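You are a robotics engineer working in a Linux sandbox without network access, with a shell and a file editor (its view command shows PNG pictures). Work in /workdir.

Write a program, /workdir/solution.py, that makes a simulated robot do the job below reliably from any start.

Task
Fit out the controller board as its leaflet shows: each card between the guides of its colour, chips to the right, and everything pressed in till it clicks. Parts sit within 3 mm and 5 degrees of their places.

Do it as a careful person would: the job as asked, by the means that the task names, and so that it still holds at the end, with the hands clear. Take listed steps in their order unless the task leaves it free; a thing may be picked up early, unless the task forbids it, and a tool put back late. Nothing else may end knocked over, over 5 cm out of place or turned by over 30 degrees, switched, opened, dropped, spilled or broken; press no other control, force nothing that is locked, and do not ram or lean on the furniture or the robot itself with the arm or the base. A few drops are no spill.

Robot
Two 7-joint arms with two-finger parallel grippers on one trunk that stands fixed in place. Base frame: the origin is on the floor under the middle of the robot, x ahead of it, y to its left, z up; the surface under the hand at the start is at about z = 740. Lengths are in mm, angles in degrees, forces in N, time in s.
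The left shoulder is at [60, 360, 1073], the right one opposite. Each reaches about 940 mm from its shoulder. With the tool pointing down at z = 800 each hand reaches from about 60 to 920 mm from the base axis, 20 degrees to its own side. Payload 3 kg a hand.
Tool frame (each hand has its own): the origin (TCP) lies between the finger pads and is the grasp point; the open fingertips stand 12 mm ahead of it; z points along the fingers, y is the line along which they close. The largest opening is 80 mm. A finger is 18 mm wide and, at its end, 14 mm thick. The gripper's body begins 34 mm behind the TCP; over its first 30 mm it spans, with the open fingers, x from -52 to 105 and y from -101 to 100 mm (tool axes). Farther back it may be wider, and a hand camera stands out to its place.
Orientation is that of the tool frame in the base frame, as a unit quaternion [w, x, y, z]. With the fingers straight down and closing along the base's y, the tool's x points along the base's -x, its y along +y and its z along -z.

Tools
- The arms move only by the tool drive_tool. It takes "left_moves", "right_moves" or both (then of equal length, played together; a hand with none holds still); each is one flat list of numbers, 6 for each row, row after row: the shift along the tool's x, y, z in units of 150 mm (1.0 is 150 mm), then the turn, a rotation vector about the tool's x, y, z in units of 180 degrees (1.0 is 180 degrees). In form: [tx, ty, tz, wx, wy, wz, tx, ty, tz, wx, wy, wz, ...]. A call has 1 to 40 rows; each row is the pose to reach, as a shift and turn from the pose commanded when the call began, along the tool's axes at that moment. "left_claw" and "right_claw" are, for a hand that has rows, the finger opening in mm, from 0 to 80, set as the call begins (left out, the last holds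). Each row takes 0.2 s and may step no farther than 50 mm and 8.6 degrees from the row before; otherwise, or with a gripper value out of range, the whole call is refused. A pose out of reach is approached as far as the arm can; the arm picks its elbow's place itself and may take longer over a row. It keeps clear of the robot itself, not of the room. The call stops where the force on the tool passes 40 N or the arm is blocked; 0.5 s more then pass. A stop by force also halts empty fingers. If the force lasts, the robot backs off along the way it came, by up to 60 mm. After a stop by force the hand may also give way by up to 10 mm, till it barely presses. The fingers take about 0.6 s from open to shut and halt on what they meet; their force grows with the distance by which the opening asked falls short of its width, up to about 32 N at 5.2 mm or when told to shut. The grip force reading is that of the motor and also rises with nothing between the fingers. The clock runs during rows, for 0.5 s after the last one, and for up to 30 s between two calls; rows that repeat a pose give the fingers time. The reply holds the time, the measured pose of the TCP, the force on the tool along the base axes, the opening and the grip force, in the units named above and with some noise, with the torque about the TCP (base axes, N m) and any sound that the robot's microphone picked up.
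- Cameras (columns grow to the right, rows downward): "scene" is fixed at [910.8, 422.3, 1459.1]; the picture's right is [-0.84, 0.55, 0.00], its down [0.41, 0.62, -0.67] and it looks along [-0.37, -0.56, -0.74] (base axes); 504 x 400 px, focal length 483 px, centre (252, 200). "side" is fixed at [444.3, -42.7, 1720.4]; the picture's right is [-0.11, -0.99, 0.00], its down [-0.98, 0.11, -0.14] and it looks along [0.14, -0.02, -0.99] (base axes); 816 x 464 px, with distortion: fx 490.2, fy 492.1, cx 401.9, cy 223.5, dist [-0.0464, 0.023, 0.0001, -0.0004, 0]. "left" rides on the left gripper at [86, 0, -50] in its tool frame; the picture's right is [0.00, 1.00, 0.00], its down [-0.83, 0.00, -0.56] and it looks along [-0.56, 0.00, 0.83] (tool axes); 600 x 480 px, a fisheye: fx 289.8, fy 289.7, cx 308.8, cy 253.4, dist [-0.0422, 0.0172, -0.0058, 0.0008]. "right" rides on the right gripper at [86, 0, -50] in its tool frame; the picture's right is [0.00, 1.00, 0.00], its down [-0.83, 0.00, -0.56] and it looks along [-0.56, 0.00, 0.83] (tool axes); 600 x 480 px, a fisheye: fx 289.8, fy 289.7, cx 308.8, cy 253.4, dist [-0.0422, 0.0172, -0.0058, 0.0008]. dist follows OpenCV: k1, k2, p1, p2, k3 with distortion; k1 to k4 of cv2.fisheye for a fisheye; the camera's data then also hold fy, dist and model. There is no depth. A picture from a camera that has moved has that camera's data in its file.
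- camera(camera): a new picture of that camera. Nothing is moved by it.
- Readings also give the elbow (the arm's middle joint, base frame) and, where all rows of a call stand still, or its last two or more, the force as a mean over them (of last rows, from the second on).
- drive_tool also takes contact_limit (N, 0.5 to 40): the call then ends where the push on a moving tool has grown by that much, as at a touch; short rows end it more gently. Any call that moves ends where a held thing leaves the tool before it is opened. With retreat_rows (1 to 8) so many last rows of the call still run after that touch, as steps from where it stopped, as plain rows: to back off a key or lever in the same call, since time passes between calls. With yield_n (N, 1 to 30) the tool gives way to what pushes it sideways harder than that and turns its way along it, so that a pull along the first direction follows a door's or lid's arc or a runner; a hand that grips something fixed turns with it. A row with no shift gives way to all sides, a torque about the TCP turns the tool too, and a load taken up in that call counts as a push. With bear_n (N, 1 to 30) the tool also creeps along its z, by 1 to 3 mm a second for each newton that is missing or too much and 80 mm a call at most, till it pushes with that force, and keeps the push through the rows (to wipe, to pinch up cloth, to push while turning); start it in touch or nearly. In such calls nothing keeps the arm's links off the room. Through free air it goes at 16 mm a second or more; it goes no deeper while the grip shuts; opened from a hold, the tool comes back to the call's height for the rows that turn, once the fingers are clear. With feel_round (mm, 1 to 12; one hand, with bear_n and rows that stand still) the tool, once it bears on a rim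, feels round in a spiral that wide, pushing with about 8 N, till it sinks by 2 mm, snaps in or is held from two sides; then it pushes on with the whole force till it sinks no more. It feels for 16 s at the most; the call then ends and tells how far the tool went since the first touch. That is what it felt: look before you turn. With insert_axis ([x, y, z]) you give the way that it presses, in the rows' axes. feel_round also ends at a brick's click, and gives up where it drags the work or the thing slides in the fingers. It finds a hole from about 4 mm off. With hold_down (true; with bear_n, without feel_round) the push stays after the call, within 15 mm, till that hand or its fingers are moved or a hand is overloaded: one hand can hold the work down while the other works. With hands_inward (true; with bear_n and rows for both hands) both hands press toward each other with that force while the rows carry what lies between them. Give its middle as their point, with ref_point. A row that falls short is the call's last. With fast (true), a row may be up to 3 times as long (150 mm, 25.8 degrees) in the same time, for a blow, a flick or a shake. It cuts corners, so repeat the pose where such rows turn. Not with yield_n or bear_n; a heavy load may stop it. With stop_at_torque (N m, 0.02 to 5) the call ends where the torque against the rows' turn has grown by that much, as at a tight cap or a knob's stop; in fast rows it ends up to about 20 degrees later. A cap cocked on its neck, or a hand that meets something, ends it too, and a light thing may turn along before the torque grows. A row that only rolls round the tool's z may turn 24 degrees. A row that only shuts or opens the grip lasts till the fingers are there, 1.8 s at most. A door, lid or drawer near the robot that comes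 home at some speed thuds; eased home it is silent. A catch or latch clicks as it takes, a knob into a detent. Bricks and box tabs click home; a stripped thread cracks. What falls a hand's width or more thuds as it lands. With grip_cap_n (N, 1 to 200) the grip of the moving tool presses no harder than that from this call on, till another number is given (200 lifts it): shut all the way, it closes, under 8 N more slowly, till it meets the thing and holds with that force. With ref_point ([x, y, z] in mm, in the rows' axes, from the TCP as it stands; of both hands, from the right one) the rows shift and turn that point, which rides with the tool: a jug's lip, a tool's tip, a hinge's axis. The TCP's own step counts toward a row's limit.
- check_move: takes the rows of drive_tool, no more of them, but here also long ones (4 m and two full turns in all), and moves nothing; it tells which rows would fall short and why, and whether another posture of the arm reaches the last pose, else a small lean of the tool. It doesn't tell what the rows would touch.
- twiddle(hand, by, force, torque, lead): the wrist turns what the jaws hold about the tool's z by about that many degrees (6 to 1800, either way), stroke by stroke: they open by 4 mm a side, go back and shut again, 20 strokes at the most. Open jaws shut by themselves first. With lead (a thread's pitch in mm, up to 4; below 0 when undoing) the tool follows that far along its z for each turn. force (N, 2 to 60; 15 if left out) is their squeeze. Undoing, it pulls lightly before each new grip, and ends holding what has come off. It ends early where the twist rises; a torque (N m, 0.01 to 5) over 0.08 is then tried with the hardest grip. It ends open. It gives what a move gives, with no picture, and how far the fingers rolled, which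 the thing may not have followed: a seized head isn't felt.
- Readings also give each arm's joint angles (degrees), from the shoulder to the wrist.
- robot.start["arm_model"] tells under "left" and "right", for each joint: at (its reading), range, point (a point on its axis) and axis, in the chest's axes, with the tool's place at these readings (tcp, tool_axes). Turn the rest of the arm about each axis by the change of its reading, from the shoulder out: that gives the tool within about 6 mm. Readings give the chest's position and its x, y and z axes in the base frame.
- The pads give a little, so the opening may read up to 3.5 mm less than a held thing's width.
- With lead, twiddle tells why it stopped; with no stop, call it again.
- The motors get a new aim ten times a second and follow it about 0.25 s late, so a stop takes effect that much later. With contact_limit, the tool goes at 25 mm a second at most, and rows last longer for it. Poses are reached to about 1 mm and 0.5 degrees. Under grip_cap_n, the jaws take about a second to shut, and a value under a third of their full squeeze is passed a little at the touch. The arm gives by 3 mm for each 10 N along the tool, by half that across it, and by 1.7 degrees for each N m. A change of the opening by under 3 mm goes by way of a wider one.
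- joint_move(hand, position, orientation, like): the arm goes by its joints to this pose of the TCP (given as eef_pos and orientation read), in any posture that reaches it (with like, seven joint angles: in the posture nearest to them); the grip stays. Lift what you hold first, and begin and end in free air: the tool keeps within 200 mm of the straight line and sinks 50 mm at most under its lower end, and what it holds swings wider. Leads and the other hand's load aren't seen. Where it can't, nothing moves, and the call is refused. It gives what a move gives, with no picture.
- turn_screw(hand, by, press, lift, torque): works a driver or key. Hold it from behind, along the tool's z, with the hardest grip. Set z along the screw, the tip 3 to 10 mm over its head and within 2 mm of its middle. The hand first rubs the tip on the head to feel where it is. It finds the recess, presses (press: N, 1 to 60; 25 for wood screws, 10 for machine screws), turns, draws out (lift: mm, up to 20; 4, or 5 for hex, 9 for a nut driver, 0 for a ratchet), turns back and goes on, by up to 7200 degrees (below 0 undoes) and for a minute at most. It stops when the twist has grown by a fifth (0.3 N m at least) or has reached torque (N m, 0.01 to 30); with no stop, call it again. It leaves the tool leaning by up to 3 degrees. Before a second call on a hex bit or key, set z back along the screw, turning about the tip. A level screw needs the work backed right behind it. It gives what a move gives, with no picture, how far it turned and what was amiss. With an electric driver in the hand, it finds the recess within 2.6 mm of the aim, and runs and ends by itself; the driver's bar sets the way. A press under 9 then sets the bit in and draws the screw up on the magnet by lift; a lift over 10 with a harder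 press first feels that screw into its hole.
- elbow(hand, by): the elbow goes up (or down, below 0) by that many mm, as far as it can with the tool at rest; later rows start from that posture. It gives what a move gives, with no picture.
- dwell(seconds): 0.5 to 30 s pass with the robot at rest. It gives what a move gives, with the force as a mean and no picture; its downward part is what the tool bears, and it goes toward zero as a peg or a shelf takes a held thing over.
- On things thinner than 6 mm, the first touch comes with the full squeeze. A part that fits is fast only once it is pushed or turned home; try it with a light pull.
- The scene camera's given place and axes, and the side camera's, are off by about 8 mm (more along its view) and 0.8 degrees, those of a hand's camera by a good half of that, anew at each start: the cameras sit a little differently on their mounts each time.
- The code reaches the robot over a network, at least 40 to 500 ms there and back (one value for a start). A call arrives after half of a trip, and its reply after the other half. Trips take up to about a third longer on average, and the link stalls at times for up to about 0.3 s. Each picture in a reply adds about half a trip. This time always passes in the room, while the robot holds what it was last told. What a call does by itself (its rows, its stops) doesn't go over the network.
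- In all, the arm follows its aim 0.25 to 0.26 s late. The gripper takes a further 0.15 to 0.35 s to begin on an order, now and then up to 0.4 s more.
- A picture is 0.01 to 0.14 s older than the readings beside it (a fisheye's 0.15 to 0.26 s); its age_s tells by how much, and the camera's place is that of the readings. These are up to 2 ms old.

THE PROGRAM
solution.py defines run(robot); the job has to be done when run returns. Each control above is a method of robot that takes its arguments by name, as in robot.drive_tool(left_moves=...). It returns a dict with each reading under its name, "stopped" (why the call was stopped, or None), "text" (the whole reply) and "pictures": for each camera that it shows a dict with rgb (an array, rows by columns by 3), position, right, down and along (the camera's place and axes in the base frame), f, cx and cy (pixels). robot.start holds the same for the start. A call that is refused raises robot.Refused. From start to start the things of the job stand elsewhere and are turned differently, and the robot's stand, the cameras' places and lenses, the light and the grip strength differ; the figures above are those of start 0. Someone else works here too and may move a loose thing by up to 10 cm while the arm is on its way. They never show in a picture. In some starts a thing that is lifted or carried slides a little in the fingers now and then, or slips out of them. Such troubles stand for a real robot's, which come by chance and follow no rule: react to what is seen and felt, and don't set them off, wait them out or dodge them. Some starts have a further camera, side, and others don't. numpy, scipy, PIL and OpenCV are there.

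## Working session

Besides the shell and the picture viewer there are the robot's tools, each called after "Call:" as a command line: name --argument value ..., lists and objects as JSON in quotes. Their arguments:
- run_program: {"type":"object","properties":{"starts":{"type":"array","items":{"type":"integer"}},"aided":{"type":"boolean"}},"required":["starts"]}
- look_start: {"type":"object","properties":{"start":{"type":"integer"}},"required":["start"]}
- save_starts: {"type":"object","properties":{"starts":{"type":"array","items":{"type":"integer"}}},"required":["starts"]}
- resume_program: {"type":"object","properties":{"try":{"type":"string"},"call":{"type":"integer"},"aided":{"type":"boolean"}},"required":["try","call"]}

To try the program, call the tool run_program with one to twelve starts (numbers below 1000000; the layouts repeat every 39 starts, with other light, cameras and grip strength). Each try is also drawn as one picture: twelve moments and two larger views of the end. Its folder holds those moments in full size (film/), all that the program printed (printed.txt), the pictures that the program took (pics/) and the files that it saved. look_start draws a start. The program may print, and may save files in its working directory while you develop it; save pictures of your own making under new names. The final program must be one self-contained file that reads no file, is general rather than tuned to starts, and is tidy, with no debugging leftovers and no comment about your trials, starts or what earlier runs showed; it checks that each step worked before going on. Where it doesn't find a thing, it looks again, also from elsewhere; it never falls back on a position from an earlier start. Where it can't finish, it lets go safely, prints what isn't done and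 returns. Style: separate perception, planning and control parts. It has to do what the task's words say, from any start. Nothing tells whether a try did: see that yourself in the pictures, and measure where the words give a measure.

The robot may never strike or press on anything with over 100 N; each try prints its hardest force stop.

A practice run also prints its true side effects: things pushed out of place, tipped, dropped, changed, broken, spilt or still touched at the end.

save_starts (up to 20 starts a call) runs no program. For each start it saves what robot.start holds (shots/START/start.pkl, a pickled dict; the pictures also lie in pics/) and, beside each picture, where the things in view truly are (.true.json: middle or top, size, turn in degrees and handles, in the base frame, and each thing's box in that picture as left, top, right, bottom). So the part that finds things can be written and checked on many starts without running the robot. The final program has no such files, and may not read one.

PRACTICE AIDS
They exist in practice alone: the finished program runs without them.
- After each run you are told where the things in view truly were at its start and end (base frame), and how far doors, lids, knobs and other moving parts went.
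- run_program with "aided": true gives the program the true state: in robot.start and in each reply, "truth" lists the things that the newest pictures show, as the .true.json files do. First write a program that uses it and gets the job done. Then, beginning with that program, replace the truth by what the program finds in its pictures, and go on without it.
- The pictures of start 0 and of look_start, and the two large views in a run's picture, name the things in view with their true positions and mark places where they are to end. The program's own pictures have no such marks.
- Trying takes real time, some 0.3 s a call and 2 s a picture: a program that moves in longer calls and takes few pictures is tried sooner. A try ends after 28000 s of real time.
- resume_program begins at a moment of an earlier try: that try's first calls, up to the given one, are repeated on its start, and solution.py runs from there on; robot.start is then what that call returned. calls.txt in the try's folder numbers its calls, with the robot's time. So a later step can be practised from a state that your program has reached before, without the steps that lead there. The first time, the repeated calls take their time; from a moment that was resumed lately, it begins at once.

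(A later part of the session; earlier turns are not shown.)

```bash
cd /workdir && ls && wc -l src/*.py && cat src/a_base.py src/b_shapes.py
```

```text
N13
__pycache__
ba.py
build.py
cal007.pkl
cam.py
collect.py
data.py
dev.py
fake.py
h007.npy
kin.py
lib0.py
lib1.py
lib2.py
mont.py
par.sh
pics
runs
shots
solution.py
src
start0
sweep.py
t_ba.py
t_bias.py
t_board.py
t_cal.py
t_coarse.py
t_col.py
t_col2.py
t_dbg.py
t_look.py
t_scene.py
t_tone.py
t_wob.py
tmp
truth.py
v
   86 src/a_base.py
  266 src/b_shapes.py
  126 src/c_view.py
   65 src/d_edges.py
  133 src/e_search.py
   82 src/f_calibrate.py
   95 src/g_scene.py
  244 src/k_motion.py
   59 src/kin_part.py
   66 src/p_arm.py
   58 src/q_job.py
 1280 total
"""Fit out the controller board as its leaflet shows.

Lengths are in mm and angles in degrees; a pose is a 4 x 4 matrix in the base frame.
The file has four parts: the shapes of things, perception, planning and control.
"""
import itertools
from dataclasses import dataclass
from functools import cached_property

import cv2
import numpy as np
from scipy.ndimage import gaussian_filter
from scipy.spatial import ConvexHull
from scipy.spatial.transform import Rotation

EX, EY, EZ = np.eye(3)
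HANDS = ("right", "left")


def turn(vector):
    """The rotation matrices of rotation vectors."""
    vector = np.array(vector, float)
    flat = Rotation.from_rotvec(vector.reshape(-1, 3), degrees=True).as_matrix()
    return flat.reshape(vector.shape + (3,))


def turn_vector(matrix):
    """The rotation vectors of rotation matrices."""
    m = np.asarray(matrix)[..., :3, :3]
    return Rotation.from_matrix(m.reshape(-1, 3, 3)).as_rotvec(degrees=True).reshape(m.shape[:-1])


def frame(position=(0, 0, 0), rotation=np.eye(3)):
    position, rotation = np.asarray(position, float), np.asarray(rotation, float)
    pose = np.zeros(np.broadcast_shapes(position.shape[:-1], rotation.shape[:-2]) + (4, 4))
    pose[..., :3, :3], pose[..., :3, 3], pose[..., 3, 3] = rotation, position, 1
    return pose


def yawed(position, yaw):
    return frame(position, turn(np.multiply.outer(yaw, EZ)))


def shifted(pose, shift):
    return frame(pose[..., :3, 3] + shift, pose[..., :3, :3])


def nudged(pose, change):
    """The pose after a shift and a turn along its own axes."""
    change = np.asarray(change, float)
    return pose @ frame(change[..., :3], turn(change[..., 3:]))


def difference(pose, other):
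    """The shift and turn that nudge pose into other."""
    step = inverse(pose) @ other
    return np.concatenate([step[..., :3, 3], turn_vector(step)], -1)


def inverse(pose):
    back = np.swapaxes(pose[..., :3, :3], -1, -2)
    return frame(-(back @ pose[..., :3, 3:])[..., 0], back)


def carry(pose, points):
    """Points given in the pose's frame, expressed in the frame outside it."""
    if np.ndim(points) == 1:
        return pose[..., :3, :3] @ np.asarray(points, float) + pose[..., :3, 3]
    return points @ np.swapaxes(pose[..., :3, :3], -1, -2) + pose[..., None, :3, 3]


def unit(vector):
    return vector / (np.linalg.norm(vector, axis=-1, keepdims=True) + 1e-12)


def grid(*axes):
    return np.stack(np.meshgrid(*axes, indexing="ij"), -1).reshape(-1, len(axes)).astype(float)


def spread(low, high, step):
    return np.linspace(low, high, int(np.ceil(abs(high - low) / step)) + 1)


def read_pose(reply, hand):
    w, x, y, z = reply[f"{hand}_orientation"]
    return frame(reply[f"{hand}_eef_pos"], Rotation.from_quat([x, y, z, w]).as_matrix())
# ======================================================================================
# Shapes: the things of the job and the hand, built of boxes and upright cylinders
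# ======================================================================================

TABLE = 740.0

# Each material's red, green and blue as multiples of the table's, and how much darker and brighter it may look.
COLOURS = {
    "table": (1.04, 1.04, 1.04, 0.30, 0.15), "circuit": (0.44, 0.60, 0.52, 0.50, 0.20),
    "black": (0.42, 0.38, 0.42, 0.90, 0.25), "white": (1.52, 1.34, 1.42, 0.40, 0.25),
    "yellow": (1.69, 1.19, 0.39, 0.45, 0.20), "orange": (1.50, 0.69, 0.33, 0.45, 0.20),
    "red": (1.25, 0.37, 0.38, 0.45, 0.20), "green": (0.49, 0.84, 0.58, 0.45, 0.20),
    "blue": (0.37, 0.56, 1.08, 0.35, 0.20), "purple": (0.59, 0.33, 0.75, 0.40, 0.25),
    "navy": (0.25, 0.29, 0.48, 0.35, 0.20), "brass": (0.72, 0.56, 0.36, 0.40, 0.35),
}
MATERIALS = (*COLOURS, "unknown")
GROUND, CIRCUIT, UNKNOWN = map(MATERIALS.index, ("table", "circuit", "unknown"))
# A material, another that it is easily taken for, and how much that one counts for it.
LOOKALIKES = (("circuit", "green", 0.7), ("green", "circuit", 0.3), ("blue", "navy", 0.7), ("navy", "blue", 0.5),
              ("white", "black", 0.3), ("yellow", "brass", 0.5), ("brass", "yellow", 0.7))


@dataclass
class Solids:
    pose: np.ndarray
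    half: np.ndarray
    round: np.ndarray
    material: np.ndarray

    def at(self, pose):
        return Solids(pose @ self.pose, self.half, self.round, self.material)

    def cast(self, origin, rays):
        """For rays from one point: how far the first solid is, and its material (-1 for none)."""
        offset = self.pose[:, :3, 3] - origin
        clear = (offset ** 2).sum(1) - (self.half ** 2).sum(1)
        ray, solid = np.nonzero(rays @ offset.T > np.where(clear > 0, np.sqrt(np.abs(clear)), -np.inf))
        start = -np.einsum("si,sij->sj", offset, self.pose[:, :3, :3])
        way = np.einsum("ni,nij->nj", rays[ray], self.pose[solid, :3, :3])
        reach = pierce(start[solid], way, self.half[solid], self.round[solid])
        hits = np.flatnonzero(np.isfinite(reach))
        hits = hits[np.argsort(-reach[hits])]
        distance, material = np.full(len(rays), np.inf), np.full(len(rays), -1)
        distance[ray[hits]], material[ray[hits]] = reach[hits], self.material[solid[hits]]
        return distance, material

    def lattice(self, step, inset=0.0, skin=False):
        """Points that fill the solids or cover their skin, and each point's material."""
        points, materials = [], []
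        for pose, half, is_round, material in zip(self.pose, self.half, self.round, self.material):
            half = np.maximum(half - inset, 0)
            local = grid(*(spread(-h, h, step) for h in half))
            if skin:
                local = local[(np.abs(local) >= half - 1e-6).any(1)]
            if is_round:
                local[:, :2] = unit(local[:, :2]) * np.abs(local[:, :2]).max(1, keepdims=True)
            points.append(carry(pose, local))
            materials.append(np.full(len(local), material))
        return np.vstack(points), np.concatenate(materials)

    def surface(self, count):
        """About so many points spread evenly over the faces: place, normal times area, and material."""
        areas = 4 * self.half.prod(1, keepdims=True) / self.half * np.where(self.round, np.pi / 4, 1)[:, None]
        ends = np.cumsum(np.repeat(areas, 2))
        face = np.searchsorted(ends, (np.arange(count) + 0.5) / count * ends[-1])
        solid, normals = face // 6, np.eye(3)[face // 2 % 3] * (face % 2 * 2 - 1)[:, None]
        local = np.where(normals, normals, np.outer(np.arange(count), [0.8192, 0.6710, 0.5497]) % 1 * 2 - 1)
        rounded = self.round[solid]
        local[rounded, :2] = unit(local[rounded, :2]) * np.abs(local[rounded, :2]).max(1, keepdims=True)
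        normals = np.where((rounded & (normals[:, 2] == 0))[:, None], local * [1, 1, 0], normals)
        points, normals = ((self.pose[solid, :3, :3] @ v[..., None])[..., 0] for v in (local * self.half[solid], normals))
        return points + self.pose[solid, :3, 3], normals * ends[-1] / count, self.material[solid]

    def outline(self, step):
        """Points on the edges: place, direction, the normals of both faces, material and smoothness."""
        rows = []
        for pose, half, is_round, material in zip(self.pose, self.half, self.round, self.material):
            local = []
            if is_round:
                for angle in range(0, 360, 15):
                    out, before, after = turn(np.outer([angle, angle - 7.5, angle + 7.5], EZ)) @ EX
                    local += [(out * half + up * half, np.cross(EZ, out), out, up, 0) for up in (EZ, -EZ)]
                    local += [(out * half + z * EZ, EZ, before, after, 1) for z in stations(half[2], step)]
            else:
                for i, a, b in itertools.product(range(3), (-1, 1), (-1, 1)):
                    along, first, second = np.roll(np.eye(3), -i, 0) * [[1], [a], [b]]
                    local += [((first + second) * half + s * along, along, first, second, 0)
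                              for s in stations(half[i], step)]
            rows += [[*carry(pose, point), *(np.array(ways) @ pose[:3, :3].T).ravel(), material, smooth]
                     for point, *ways, smooth in local]
        return np.array(rows)


def stations(half, step):
    """Places along an edge, short of its corners."""
    if half < 2:
        return []
    count = int(np.ceil((2 * half - 2) / step))
    return (np.arange(count) + 0.5) / count * (2 * half - 2) - half + 1


def pierce(start, way, half, is_round):
    """How far rays go before they enter a box or cylinder, all in that solid's own frame."""
    way = np.where(np.abs(way) < 1e-9, 1e-9, way)
    middle, span = -start / way, half / np.abs(way)
    enter, leave = (middle - span).max(-1), (middle + span).min(-1)
    square = (way[..., :2] ** 2).sum(-1)
    middle = -(start * way)[..., :2].sum(-1) / square
    room = half[..., 0] ** 2 - ((start + middle[..., None] * way)[..., :2] ** 2).sum(-1)
    span = np.sign(room) * np.sqrt(np.abs(room) / square)
    enter = np.where(is_round, np.maximum(enter, middle - span), enter)
    leave = np.where(is_round, np.minimum(leave, middle + span), leave)
    return np.where((enter < leave) & (enter > 0), enter, np.inf)


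def box(material, size, heights, at=(0, 0), is_round=False):
    return Solids(frame([[*at, np.mean(heights)]]), np.array([[*size, heights[1] - heights[0]]]) / 2,
                  np.array([is_round]), np.array([MATERIALS.index(material)]))


def cylinder(material, radius, heights, at=(0, 0)):
    return box(material, (2 * radius, 2 * radius), heights, at, True)


def hole(size, height, at, is_round=False, material="black"):
    """An opening in a face at this height, as the eye sees it."""
    return box(material, size, (height - 0.1, height + 0.1), at, is_round)


def rim(material, size, width, height):
    """A flat frame, so wide, around a rectangle."""
    (x, y), heights = size, (height - 1, height)
    return [box(material, (width, y), heights, (side * (x + width) / 2, 0)) for side in (-1, 1)] + [
        box(material, (x, width), heights, (0, side * (y + width) / 2)) for side in (-1, 1)]


def join(groups):
    return Solids(*(np.concatenate(values) for values in zip(*(vars(group).values() for group in groups))))


UPRIGHT, INVERTED = (0, 0, 0), (180, 0, 0)
ON_FACE, ON_BACK, ON_END = (90, 0, 0), (-90, 0, 0), (0, 90, 0)
WAYS = unit(np.array([way for way in grid(*[range(-2, 3)] * 3) if np.abs(way).max() == 2]))


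class Shape:
    """A rigid thing. Its frame lies under its middle, with z upward and x along its longer side.

    The first solid is the one to grip. A turn about z by 360 / turns leaves the shape as it is.
    """

    def __init__(self, solids, turns=1, rests=(UPRIGHT,), entry=0.0, step=3.0):
        self.solids, self.turns, self.entry = join(solids), turns, entry
        self.body, self.half = self.solids.pose[0, :3, 3], self.solids.half[0]
        self.colour = self.solids.material[0]
        self.edges = self.solids.outline(step)
        self.skin = self.solids.lattice(max(step, 4), skin=True)[0]
        self.corners = self.skin[ConvexHull(self.skin).vertices]
        self.rests = [frame((0, 0, 0), turn(rest)) for rest in rests]

    @cached_property
    def patches(self):
        """Bits of the skin: place, normal times area, material, and from which of the WAYS each is seen."""
        points, normals, materials = self.solids.surface(600)
        seen = np.transpose([self.solids.cast(eye, unit(points - eye))[0] > np.linalg.norm(points - eye, axis=1) - 0.05
                             for eye in WAYS * 2000])
        kept = np.flatnonzero(seen.any(1))
        kept = kept[np.linspace(0, len(kept) - 1, 240).astype(int)]
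        return points[kept], normals[kept] * seen.any(1).sum() / 240, materials[kept], (seen[kept] | (normals[kept] @ WAYS.T < 0)).T

    def clearance(self, poses):
        """How high the lowest point is above the table."""
        return (poses[..., 2, :3] @ self.corners.T).min(-1) + poses[..., 2, 3] - TABLE

    def resting(self, rest, place, yaw):
        """The pose on the table, with the body over the place."""
        pose = yawed((*place, TABLE), yaw) @ rest @ frame(-self.body)
        return shifted(pose, -np.multiply.outer(self.clearance(pose), EZ))


def card_shape(colour):
    chips = [box("black", (30, 3), (28, 58), (0, -2.3))] if colour == "white" else [
        box("black", (32, 9), (28, 60), (-8, -5.3))]
    return Shape([box(colour, (44, 13), (69, 84)), box("circuit", (70, 1.6), (8, 70)),
                  box("brass", (36, 1.6), (0, 8), (-8.5, 0))] + chips, 1, (ON_FACE, ON_BACK), entry=44, step=4)


def plug_shape(colour, length, loop):
    return Shape([box(colour, (length, 14), (11, 28)), box(colour, (length - 3.5, 9.5), (0, 11)),
                  box("black", (loop, 3), (35, 38))]
                 + [box("black", (3, 3), (28, 35), (side * (loop - 3) / 2, 0)) for side in (-1, 1)],
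                 2, (UPRIGHT, ON_FACE, ON_END), entry=10)


def can_shape(colour, radius, height, entry):
    return Shape([cylinder(colour, radius, (0, height)), hole((1.7 * radius,) * 2, height, (0, 0), True, "white")],
                 24, (UPRIGHT, ON_FACE, INVERTED), entry)


CARD_COLOURS = ("white", "red", "yellow", "green", "blue")
SHAPES = {f"{colour} card": card_shape(colour) for colour in CARD_COLOURS}
SHAPES.update({
    "relay": Shape([box("white", (28, 21), (11, 44))]
                   + [box("brass", (6, 1), (0, 11), at) for at in grid((-8.5, 8.5), (-7, 7))],
                   2, (UPRIGHT, ON_FACE, ON_END, INVERTED), entry=10.5),
    "memory cell": can_shape("purple", 8.5, 34, entry=7),
    "capacitor": can_shape("navy", 15, 46, entry=10),
    "fuse": Shape([box("yellow", (29, 9), (10, 30))]
                  + [box("white", (8, 1.2), (0, 10), (x, 0)) for x in (-8.5, 8.5)],
                  2, (ON_FACE, ON_END, INVERTED), entry=10.5),
    "orange plug": plug_shape("orange", 21, 11),
    "green plug": plug_shape("green", 33, 25),
})

CARD_SLOTS = [(18, 145 - 36 * i) for i in range(5)]
RELAY_SOCKETS, FUSE_SOCKETS = [(43, -48), (43, -95)], [(-6, -48), (-6, -95)]
CELL_SOCKET, CAPACITOR_SOCKET, ORANGE_SOCKET, GREEN_SOCKET = (-25, -143), (40, -143), (-55, -98), (-55, -40)

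# The leaflet's steps: what goes in, and its pose on the board when it has clicked home.
STEPS = [(f"{colour} card", frame((*at, 15))) for colour, at in zip(CARD_COLOURS, CARD_SLOTS)]
STEPS += [("relay", frame((*at, 15))) for at in RELAY_SOCKETS]
STEPS += [("memory cell", frame((*CELL_SOCKET, 13))), ("capacitor", frame((*CAPACITOR_SOCKET, 13)))]
STEPS += [("fuse", frame((*at, 15))) for at in FUSE_SOCKETS]
STEPS += [("orange plug", yawed((*ORANGE_SOCKET, 15), 90)), ("green plug", yawed((*GREEN_SOCKET, 15), 90))]


def board_shape():
    solids = [box("circuit", (150, 340), (9, 12)), box("black", (164, 364), (0, 4))]
    for colour, (x, y) in zip(CARD_COLOURS, CARD_SLOTS):
        solids += [box("black", (61, 9), (12, 24), (x, y))]
        solids += [box(colour, (4.5, 11), (12, 66), (x + dx, y)) for dx in (-38, 38)]
        solids += [box("white", (4, 4), (12, 66), at) for at in grid((-33.7, 33.7), (-3.5, 3.5)) + (x, y)]
    for at in RELAY_SOCKETS:
        solids += [box("black", (31, 25.5), (12, 25.4), at)]
    for at in FUSE_SOCKETS:
        solids += [box("black", (32, 13.5), (12, 25.4), at)]
    solids += [cylinder("black", 12, (12, 20), CELL_SOCKET), cylinder("white", 18.5, (12, 23), CAPACITOR_SOCKET),
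               hole((30.6, 30.6), 23, CAPACITOR_SOCKET, True, "brass"),
               box("orange", (18, 26.5), (12, 25), ORANGE_SOCKET), hole((11, 19), 25, ORANGE_SOCKET),
               box("green", (18, 38), (12, 25), GREEN_SOCKET), hole((11, 31), 25, GREEN_SOCKET)]
    return Shape(solids, step=6)


BLOCK_POCKETS, BLOCK_SLOTS = (58.75, 11.75), (-28.6, -62.7)
LEAFLET_LEAN = frame(rotation=turn(27 * EY))
SHAPES.update({
    "board": board_shape(),
    "board's rim": Shape(rim("circuit", (110, 300), 20, 12) + rim("table", (168, 368), 12, 1), step=6),
    "block": Shape([box("white", (50, 157.4), (0, 15))] + [hole((25, 17), 15, (0, y)) for y in BLOCK_POCKETS]
                   + [hole((26.4, 2.6), 15, (0, y)) for y in BLOCK_SLOTS], step=5),
    "stand": Shape([box("black", (82, 180), (0, 27))], 2, step=6),
    "leaflet": Shape([box("unknown", (2, 420), (0, 297), (1, 0)).at(LEAFLET_LEAN)], step=12),
    "leaflet's foot": Shape([box("white", (1, 420), (0, 24)).at(LEAFLET_LEAN), box("table", (14, 420), (0, 1), (-7, 0))]
                            + [box("table", (50, 50), (0, 1), (30, y)) for y in (-235, 235)], step=6),
})


def hand_solids(opening):
    """The two fingers, and the rest of the hand, in the tool frame."""
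    fingers = [box("unknown", (18, thick), heights, (0, side * (opening + thick) / 2)) for side in (-1, 1)
               for thick, heights in ((14, (-3, 12)), (16, (-7, -3)), (18.5, (-11, -7)), (21.5, (-16, -11)),
                                      (25, (-34, -16)))]
    rest = [box("unknown", (44, 204), (-55, -34)), box("unknown", (64, 206), (-100, -55)),
            box("unknown", (26, 34), (-85, -46), (-40, 0)), box("unknown", (20, 32), (-85, -50), (88, 0)),
            box("unknown", (82, 32), (-95, -62), (71, 0)), cylinder("unknown", 50, (-150, -100))]
    return join(fingers), join(rest)
```

```bash
cd /workdir && cat src/c_view.py src/d_edges.py src/e_search.py
```

```text
# ======================================================================================
# Perception
# ======================================================================================

LEVELS, BRIGHTEST = 80, 3.2


def material_chances():
    """For each colour code, the chance that a pixel of that colour shows each material."""
    colour = (grid(*[np.arange(LEVELS)] * 3).astype(np.float32) + 0.5) ** 2 / LEVELS ** 2 * BRIGHTEST
    densities = []
    for *usual, darker, brighter in COLOURS.values():
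        level = colour @ unit(np.float32(usual))
        variance = 0.02 ** 2 + ((0.012 + 0.06 * np.std(usual) / np.mean(usual)) * level) ** 2
        hue = ((colour ** 2).sum(1) - level ** 2) / variance
        shade = np.log((level + 0.05) / (np.linalg.norm(usual) + 0.05))
        shade /= np.where(shade < 0, darker, brighter)
        scale = variance * (darker + brighter) * (level + 0.05)
        densities.append(np.float32((1 + hue / 4) ** -3 * (1 + shade ** 2 / 4) ** -2.5 / scale))
    densities = np.transpose(densities + [np.full(len(colour), 0.3, np.float32)])
    mix = np.eye(len(MATERIALS), dtype=np.float32)
    for material, lookalike, share in LOOKALIKES:
        mix[MATERIALS.index(lookalike), MATERIALS.index(material)] = share
    return densities / densities.sum(1, keepdims=True) @ mix


CHANCES = material_chances()


class Lens:
    """Directions to pixels and back, for a fisheye or a pinhole camera."""

    def __init__(self, picture):
        self.size = np.array(picture["rgb"].shape[1::-1])
        self.focal = np.array([picture["f"], picture.get("fy", picture["f"])])
        self.centre = np.array([picture["cx"], picture["cy"]])
        k = list(picture.get("dist", [0] * 5))
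        fisheye = picture.get("model") == "fisheye"
        self.angles = np.linspace(0, 1.04 if fisheye else 0.85, 500)
        plain = self.angles if fisheye else np.tan(self.angles)
        self.radii = plain * np.polyval((k if fisheye else k[:2])[::-1] + [1], plain ** 2)

    def project(self, points):
        """Pixels of points in the camera's frame; those out of the field of view land far outside."""
        aside = np.hypot(points[..., 0], points[..., 1]) + 1e-9
        radius = np.interp(np.arctan2(aside, points[..., 2]), self.angles, self.radii, right=50)
        return self.centre + self.focal * points[..., :2] * (radius / aside)[..., None]

    def rays(self, pixels):
        plane = (pixels - self.centre) / self.focal
        angle = np.interp(np.linalg.norm(plane, axis=-1, keepdims=True), self.radii, self.angles)
        return np.concatenate([unit(plane) * np.sin(angle), np.cos(angle)], -1)

    def shows(self, pixels, border=2):
        inside = (pixels >= border) & (pixels <= self.size - 1 - border)
        plane = (pixels - self.centre) / self.focal
        return inside[..., 0] & inside[..., 1] & (np.hypot(plane[..., 0], plane[..., 1]) < self.radii[-1])


class View:
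    """One picture, the place it was taken from and the hand that stands in it."""

    def __init__(self, picture, camera, tool=None, opening=0.0, table_colour=None):
        self.camera, self.lens = camera, Lens(picture)
        left, _, right = np.linalg.svd(np.transpose([picture["right"], picture["down"], picture["along"]]))
        self.pose = self.stated = frame(picture["position"], left @ right)
        self.hand = [] if tool is None else [hand_solids(opening - 1)[0].at(tool),
                                             box("unknown", (44, 204), (-55, -32)).at(tool)]
        self.rgb = np.ascontiguousarray(picture["rgb"], np.float32)
        self.table_colour = self.commonest_colour() if table_colour is None else table_colour
        self.rgb /= self.table_colour
        self.codes = self.encode(cv2.GaussianBlur(self.rgb, (0, 0), 0.6))
        self.depth = self.backdrop = None

    @property
    def eye(self):
        return self.pose[:3, 3]

    def project(self, points):
        return self.lens.project((points - self.eye) @ self.pose[:3, :3])

    def rays(self, pixels):
        return self.lens.rays(pixels) @ self.pose[:3, :3].T

    def colours(self, pixels):
        rows = pixels.reshape(len(pixels), -1, 2).astype(np.float32)
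        found = cv2.remap(self.rgb, rows, None, cv2.INTER_CUBIC, borderMode=cv2.BORDER_REPLICATE)
        return found.reshape(pixels.shape[:-1] + (3,))

    def commonest_colour(self):
        """The colour of the bare table."""
        pixels = self.project(grid(np.arange(300, 800, 10), np.arange(-450, 400, 10), [TABLE]))
        logs = np.log(self.colours(pixels[self.lens.shows(pixels)]).clip(0) + 1)
        hues = logs - logs.mean(1, keepdims=True)
        alike = np.linalg.norm(hues[::20, None] - hues, axis=-1) < 0.025
        return np.exp(np.median(logs[alike[alike.sum(1).argmax()]], 0)) - 1

    @staticmethod
    def encode(colours):
        levels = (np.sqrt(np.clip(colours / BRIGHTEST, 0, 0.999)) * LEVELS).astype(np.int32)
        return (levels[..., 0] * LEVELS + levels[..., 1]) * LEVELS + levels[..., 2]

    def cast(self, solids, rays):
        """What lies first along each ray, the table included: its distance and material."""
        ground = (TABLE - self.eye[2]) / np.minimum(rays[:, 2], -1e-6)
        if not solids + self.hand:
            return ground, np.full(len(rays), GROUND)
        distance, material = join(solids + self.hand).cast(self.eye, rays)
        return np.minimum(distance, ground), np.where(distance < ground, material, GROUND)

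    def paint(self, solids, anew=False):
        """Add solids to the backdrop: what is known to stand in the picture, at every second pixel."""
        pixels = grid(*(np.arange(0, size, 2) for size in self.lens.size))
        distance, material = self.cast(solids, self.rays(pixels))
        if not anew:
            material = np.where(distance < self.depth, material, self.backdrop)
            distance = np.minimum(distance, self.depth)
        self.depth, self.backdrop = distance.astype(np.float32), material.astype(np.int8)

    def read(self, points):
        """Each point's colour code, and the backdrop's material there: unknown where the point is hidden."""
        pixels = self.project(points)
        x, y = (np.clip(pixels[..., k] + 0.5, 0, self.lens.size[k] - 1).astype(np.int32) for k in (0, 1))
        cells = x // 2 * ((self.lens.size[1] + 1) // 2) + y // 2
        seen = self.lens.shows(pixels) & (((points - self.eye) ** 2).sum(-1) < (self.depth[cells] + 6) ** 2)
        return self.codes[y, x], np.where(seen, self.backdrop[cells], UNKNOWN)
def match_edges(view, shape, pose, others, near, sweep=0):
    """Seek each visible edge point of a shape along its normal in the picture.

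    With sweep, the outline is first slid as a whole by up to so many pixels. Returns the points, how
    their pixels move across the edge per mm, how many pixels off the edges were found, and weights.
    """
    edges, rotation, solids = shape.edges, pose[:3, :3], others + [shape.solids.at(pose)]
    points = carry(pose, edges[:, :3])
    sight = points - view.eye
    first, second = (np.einsum("ni,ni->n", edges[:, k:k + 3] @ rotation.T, sight) < 0 for k in (6, 9))
    keep = np.where(edges[:, 13] > 0, first ^ second, first | second) & view.lens.shows(view.project(points), 6)
    keep[keep] = view.cast(solids, unit(sight[keep]))[0] > np.linalg.norm(sight[keep], axis=1) - 1
    if keep.sum() < 4:
        return np.zeros((0, 3)), np.zeros((0, 3)), np.zeros(0), np.zeros(0)
    points, pixels = points[keep], view.project(points[keep])
    motion = np.stack([view.project(points + 0.01 * axis) - pixels for axis in np.eye(3)], -1) / 0.01
    along = unit(np.einsum("nij,nj->ni", motion, edges[keep, 3:6] @ rotation.T))
    normal = along[:, ::-1] * [1, -1]
    offsets = np.arange(-2 * (near + sweep) - 5, 2 * (near + sweep) + 6) / 2
    line = pixels[:, None] + offsets[:, None] * normal[:, None]
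    profile = view.colours(line[:, :, None] + np.array([-0.7, 0.7])[:, None] * along[:, None, None]).mean(2)
    slope = np.linalg.norm(profile[:, 5:-3] - profile[:, 3:-5], axis=-1)
    contrast = slope / (np.linalg.norm(profile[:, 4:-4], axis=-1) + 0.4)

    sides = view.cast(solids, view.rays(np.vstack([pixels - 1.5 * normal, pixels + 1.5 * normal])))[1].reshape(2, -1, 1)
    chance = np.where(sides == UNKNOWN, 0.6, CHANCES[view.encode(profile), sides])
    fitting = (chance[0, :, :-8] + 0.1) * (chance[1, :, 8:] + 0.1) * np.where(sides[0] == sides[1], 0.4, 1)
    strength, offsets = contrast / (contrast + 0.1) * fitting, offsets[4:-4]

    rows, expected = np.arange(len(points)), np.zeros(len(points))
    if sweep:
        shifts = grid(*[np.arange(-sweep, sweep + 0.1, 1.0)] * 2)
        across = shifts[np.linalg.norm(shifts, axis=1) <= sweep] @ normal.T
        expected = across[strength[rows, np.rint(2 * (across - offsets[0])).astype(int)].sum(1).argmax()]
    crest = (slope[:, 1:-1] >= slope[:, :-2]) & (slope[:, 1:-1] > slope[:, 2:])
    merit = crest * strength[:, 1:-1] * np.exp(-((offsets[1:-1] - expected[:, None]) / near) ** 2)
    best = merit.argmax(1) + 1
    before, top, after = (slope[rows, best + k] for k in (-1, 0, 1))
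    found = offsets[best] + np.clip((after - before) / (4 * (2 * top - before - after) + 1e-6), -0.25, 0.25)
    weight = strength[rows, best] * (merit.max(1) > 0.01) * (np.abs(found - expected) <= near)
    return points, np.einsum("ni,nij->nj", normal, motion), found, weight


def robust_step(rates, found, weight, offset, sigma, scale):
    """Least squares that shrugs off false matches and keeps the unknowns near their expected values."""
    residual = np.zeros(len(found))
    for _ in range(4):
        weighted = rates.T * (weight / (1 + (residual / scale) ** 2))
        step = np.linalg.solve(weighted @ rates + np.diag(sigma ** -2.0), weighted @ found - offset * sigma ** -2.0)
        residual = found - rates @ step
    return step


def refine(views, shape, pose, others, sigma, pivot=None, stages=((4, 0), (3, 0), (2, 0), (2, 0))):
    """Fit a pose to the edges in the views; sigma is its doubt in shift and turn along the pivot's axes."""
    pivot = frame(carry(pose, shape.body)) if pivot is None else pivot
    relative, change, sigma = inverse(pivot) @ pose, np.zeros(6), np.maximum(sigma, 1e-3)
    for near, sweep in stages:
        moved = nudged(pivot, change)
        matches = [match_edges(view, shape, moved @ relative, others, near, sweep) for view in views]
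        points, gradient, found, weight = (np.concatenate(column) for column in zip(*matches))
        turning = np.radians(np.cross(points - moved[:3, 3], gradient))
        rates = np.hstack([gradient @ pivot[:3, :3], turning @ pivot[:3, :3]])
        change += robust_step(rates, found, weight / 2, change, sigma, near / 3)
    return nudged(pivot, change) @ relative
ON_TABLE, ANY_WAY = np.array([1, 1, 0, 0, 0, 4]), np.array([1, 1, 1, 4, 4, 4])


def votes(views, material, points):
    """How much more the views speak for the material at each point than for the backdrop, from -1 to 1."""
    total, count = 0, 1
    for view in views:
        codes, behind = view.read(points)
        tells = (behind != UNKNOWN) & (behind != material)
        total, count = total + tells * (CHANCES[codes, material] - CHANCES[codes, behind]), count + tells
    return total / count


def merit(views, shape, poses):
    """For each pose, the area of skin in square mm whose pixels the shape explains better than the backdrop."""
    points, normals, own, seen = shape.patches
    points, total = carry(poses, points), 0
    for view in views:
        way = unit(carry(inverse(poses), view.eye) - shape.body)
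        area = (way @ normals.T).clip(0) * seen[(way @ WAYS.T).argmax(1)]
        codes, behind = view.read(points)
        gain = CHANCES[codes, own] - np.where(own == GROUND, 0.5, CHANCES[codes, behind])
        total = total + (area * gain * (behind != UNKNOWN)).sum(1)
    return total


def above_table(shape, poses):
    return shifted(poses, np.multiply.outer((-shape.clearance(poses)).clip(0), EZ))


def search(views, shape, poses, sigma, rounds=6, count=120):
    """Improve on the best of the poses by ever smaller random changes; returns the pose and its merit."""
    poses = above_table(shape, poses)
    random, scores = np.random.default_rng(0), merit(views, shape, poses)
    for k in range(rounds):
        best = np.argsort(-scores)[:10]
        parents = poses[random.choice(best, count)]
        change = random.normal(size=(count, 6)) * sigma * 0.7 ** k
        body = carry(parents, shape.body)
        trials = frame(body + change[:, :3], turn(change[:, 3:])) @ frame(-body) @ parents
        trials = above_table(shape, trials)
        poses, scores = np.concatenate([poses[best], trials]), np.append(scores[best], merit(views, shape, trials))
    return poses[scores.argmax()], scores.max()


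def agreement(views, shape, pose, others):
    """How much better the shape explains the pixels it covers than the backdrop does.

    Returns that gain, from -1 to 1, and the area in square mm that it is drawn from, over all views.
    """
    gain, area, skin = 0.0, 1e-6, carry(pose, shape.skin)
    for view in views:
        outline = view.project(skin)
        outline = outline[view.lens.shows(outline)]
        if len(outline) < 4:
            continue
        stride = int(np.sqrt(np.ptp(outline, axis=0).prod() / 1500)) + 1
        pixels = grid(*(np.arange(int(low), high, stride) for low, high in zip(outline.min(0), outline.max(0) + 1)))
        rays = view.rays(pixels)
        distance, material = shape.solids.at(pose).cast(view.eye, rays)
        depth, behind = view.cast(others, rays)
        tells = (distance < depth + 0.5) & (behind != UNKNOWN) & (behind != material) & view.lens.shows(pixels)
        codes = view.codes[tuple(pixels[tells, ::-1].astype(int).T)]
        size = (distance[tells] * stride / view.lens.focal[0]) ** 2
        gain += size @ (CHANCES[codes, material[tells]] - CHANCES[codes, behind[tells]])
        area += size.sum()
    return gain / area, area


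def nearest_views(views, place, count=7):
    """The views that show a place from closest by."""
    around = place + grid((-8, 8), (-8, 8), (0, 8))
    showing = [view for view in views if np.mean(view.read(around)[1] != UNKNOWN) > 0.3]
    return sorted(showing, key=lambda view: np.linalg.norm(view.eye - place))[:count]


def candidates(views, shape, low, high, count=4):
    """The places within a box where the views most speak for the shape's main colour."""
    axes = [np.arange(a, b, 6.0) for a, b in zip(low, high)]
    points = grid(*axes)
    volume = votes(views, shape.colour, points).reshape([len(axis) for axis in axes])
    volume = gaussian_filter(volume.clip(0), (0.8, 0.8, 0.6), mode="nearest").ravel()
    for _ in range(count):
        if volume.max() < 0.12:
            return
        close = np.linalg.norm(points - points[volume.argmax()], axis=1) < 1.3 * np.linalg.norm(shape.half)
        yield np.average(points[close], 0, (volume[close] - 0.6 * volume.max()).clip(0))
        volume[close] = 0


def settled(shape, pose):
    """The pose of rest on the table that this pose nearly is, or None."""
    spins = turn(np.outer(np.arange(shape.turns) * 360 / shape.turns, EZ))
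    for rest, spin in itertools.product(shape.rests, spins):
        swing = pose[:3, :3] @ spin @ rest[:3, :3].T
        body = carry(pose, shape.body)
        resting = shape.resting(rest, body[:2], np.degrees(np.arctan2(swing[1, 0], swing[0, 0])))
        if swing[2, 2] > np.cos(np.radians(9 if shape.turns > 2 else 5)) and abs(carry(resting, shape.body) - body)[2] < 2:
            return resting
    return None


def polish(views, shape, pose, others):
    """The exact pose near a rough one."""
    pose = refine(views, shape, pose, others, 3 * ANY_WAY)
    resting = settled(shape, pose)
    if resting is None:
        return above_table(shape, pose)
    return refine(views, shape, resting, others, ON_TABLE, stages=((2, 0),) * 2)


def fit_at(views, shape, place, others):
    """The pose of a thing of this shape near a place, and its agreement with the views."""
    views = nearest_views(views, place)
    if not views:
        return None, -1
    size, starts = min(np.linalg.norm(shape.half) / 4, 15), []
    for yaws in np.split(np.arange(0, 360, 10), 4)[:max(4 // shape.turns, 1)]:
        starts += [(shape.resting(rest, place[:2], yaws), np.array([size, size, 0, 0, 0, 10])) for rest in shape.rests]
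        if shape.entry:
            starts.append((yawed(place, yaws) @ frame(-shape.body), np.array([size, size, size, 2, 2, 10])))
    if shape.entry:
        starts.append((frame(place, Rotation.random(300, random_state=0).as_matrix()) @ frame(-shape.body), 4 * ANY_WAY))
    guesses = [search(views, shape, poses, sigma, rounds=3, count=50) + (sigma,) for poses, sigma in starts
               if abs(carry(poses[0], shape.body)[2] - place[2]) < 20]
    guesses = [search(views, shape, pose[None], sigma * 0.6)
               for pose, _, sigma in sorted(guesses, key=lambda guess: -guess[1])[:4]]
    poses = [polish(views, shape, pose, others) for pose, score in guesses
             if score > 0.8 * max(other for _, other in guesses)]
    results = [(pose, *agreement(views, shape, pose, others)) for pose in poses]
    pose, gain, _ = max(results, default=(None, -1, 0),
                        key=lambda result: result[1] * result[2] * (1 if settled(shape, result[0]) is None else 1.05))
    return pose, gain
```

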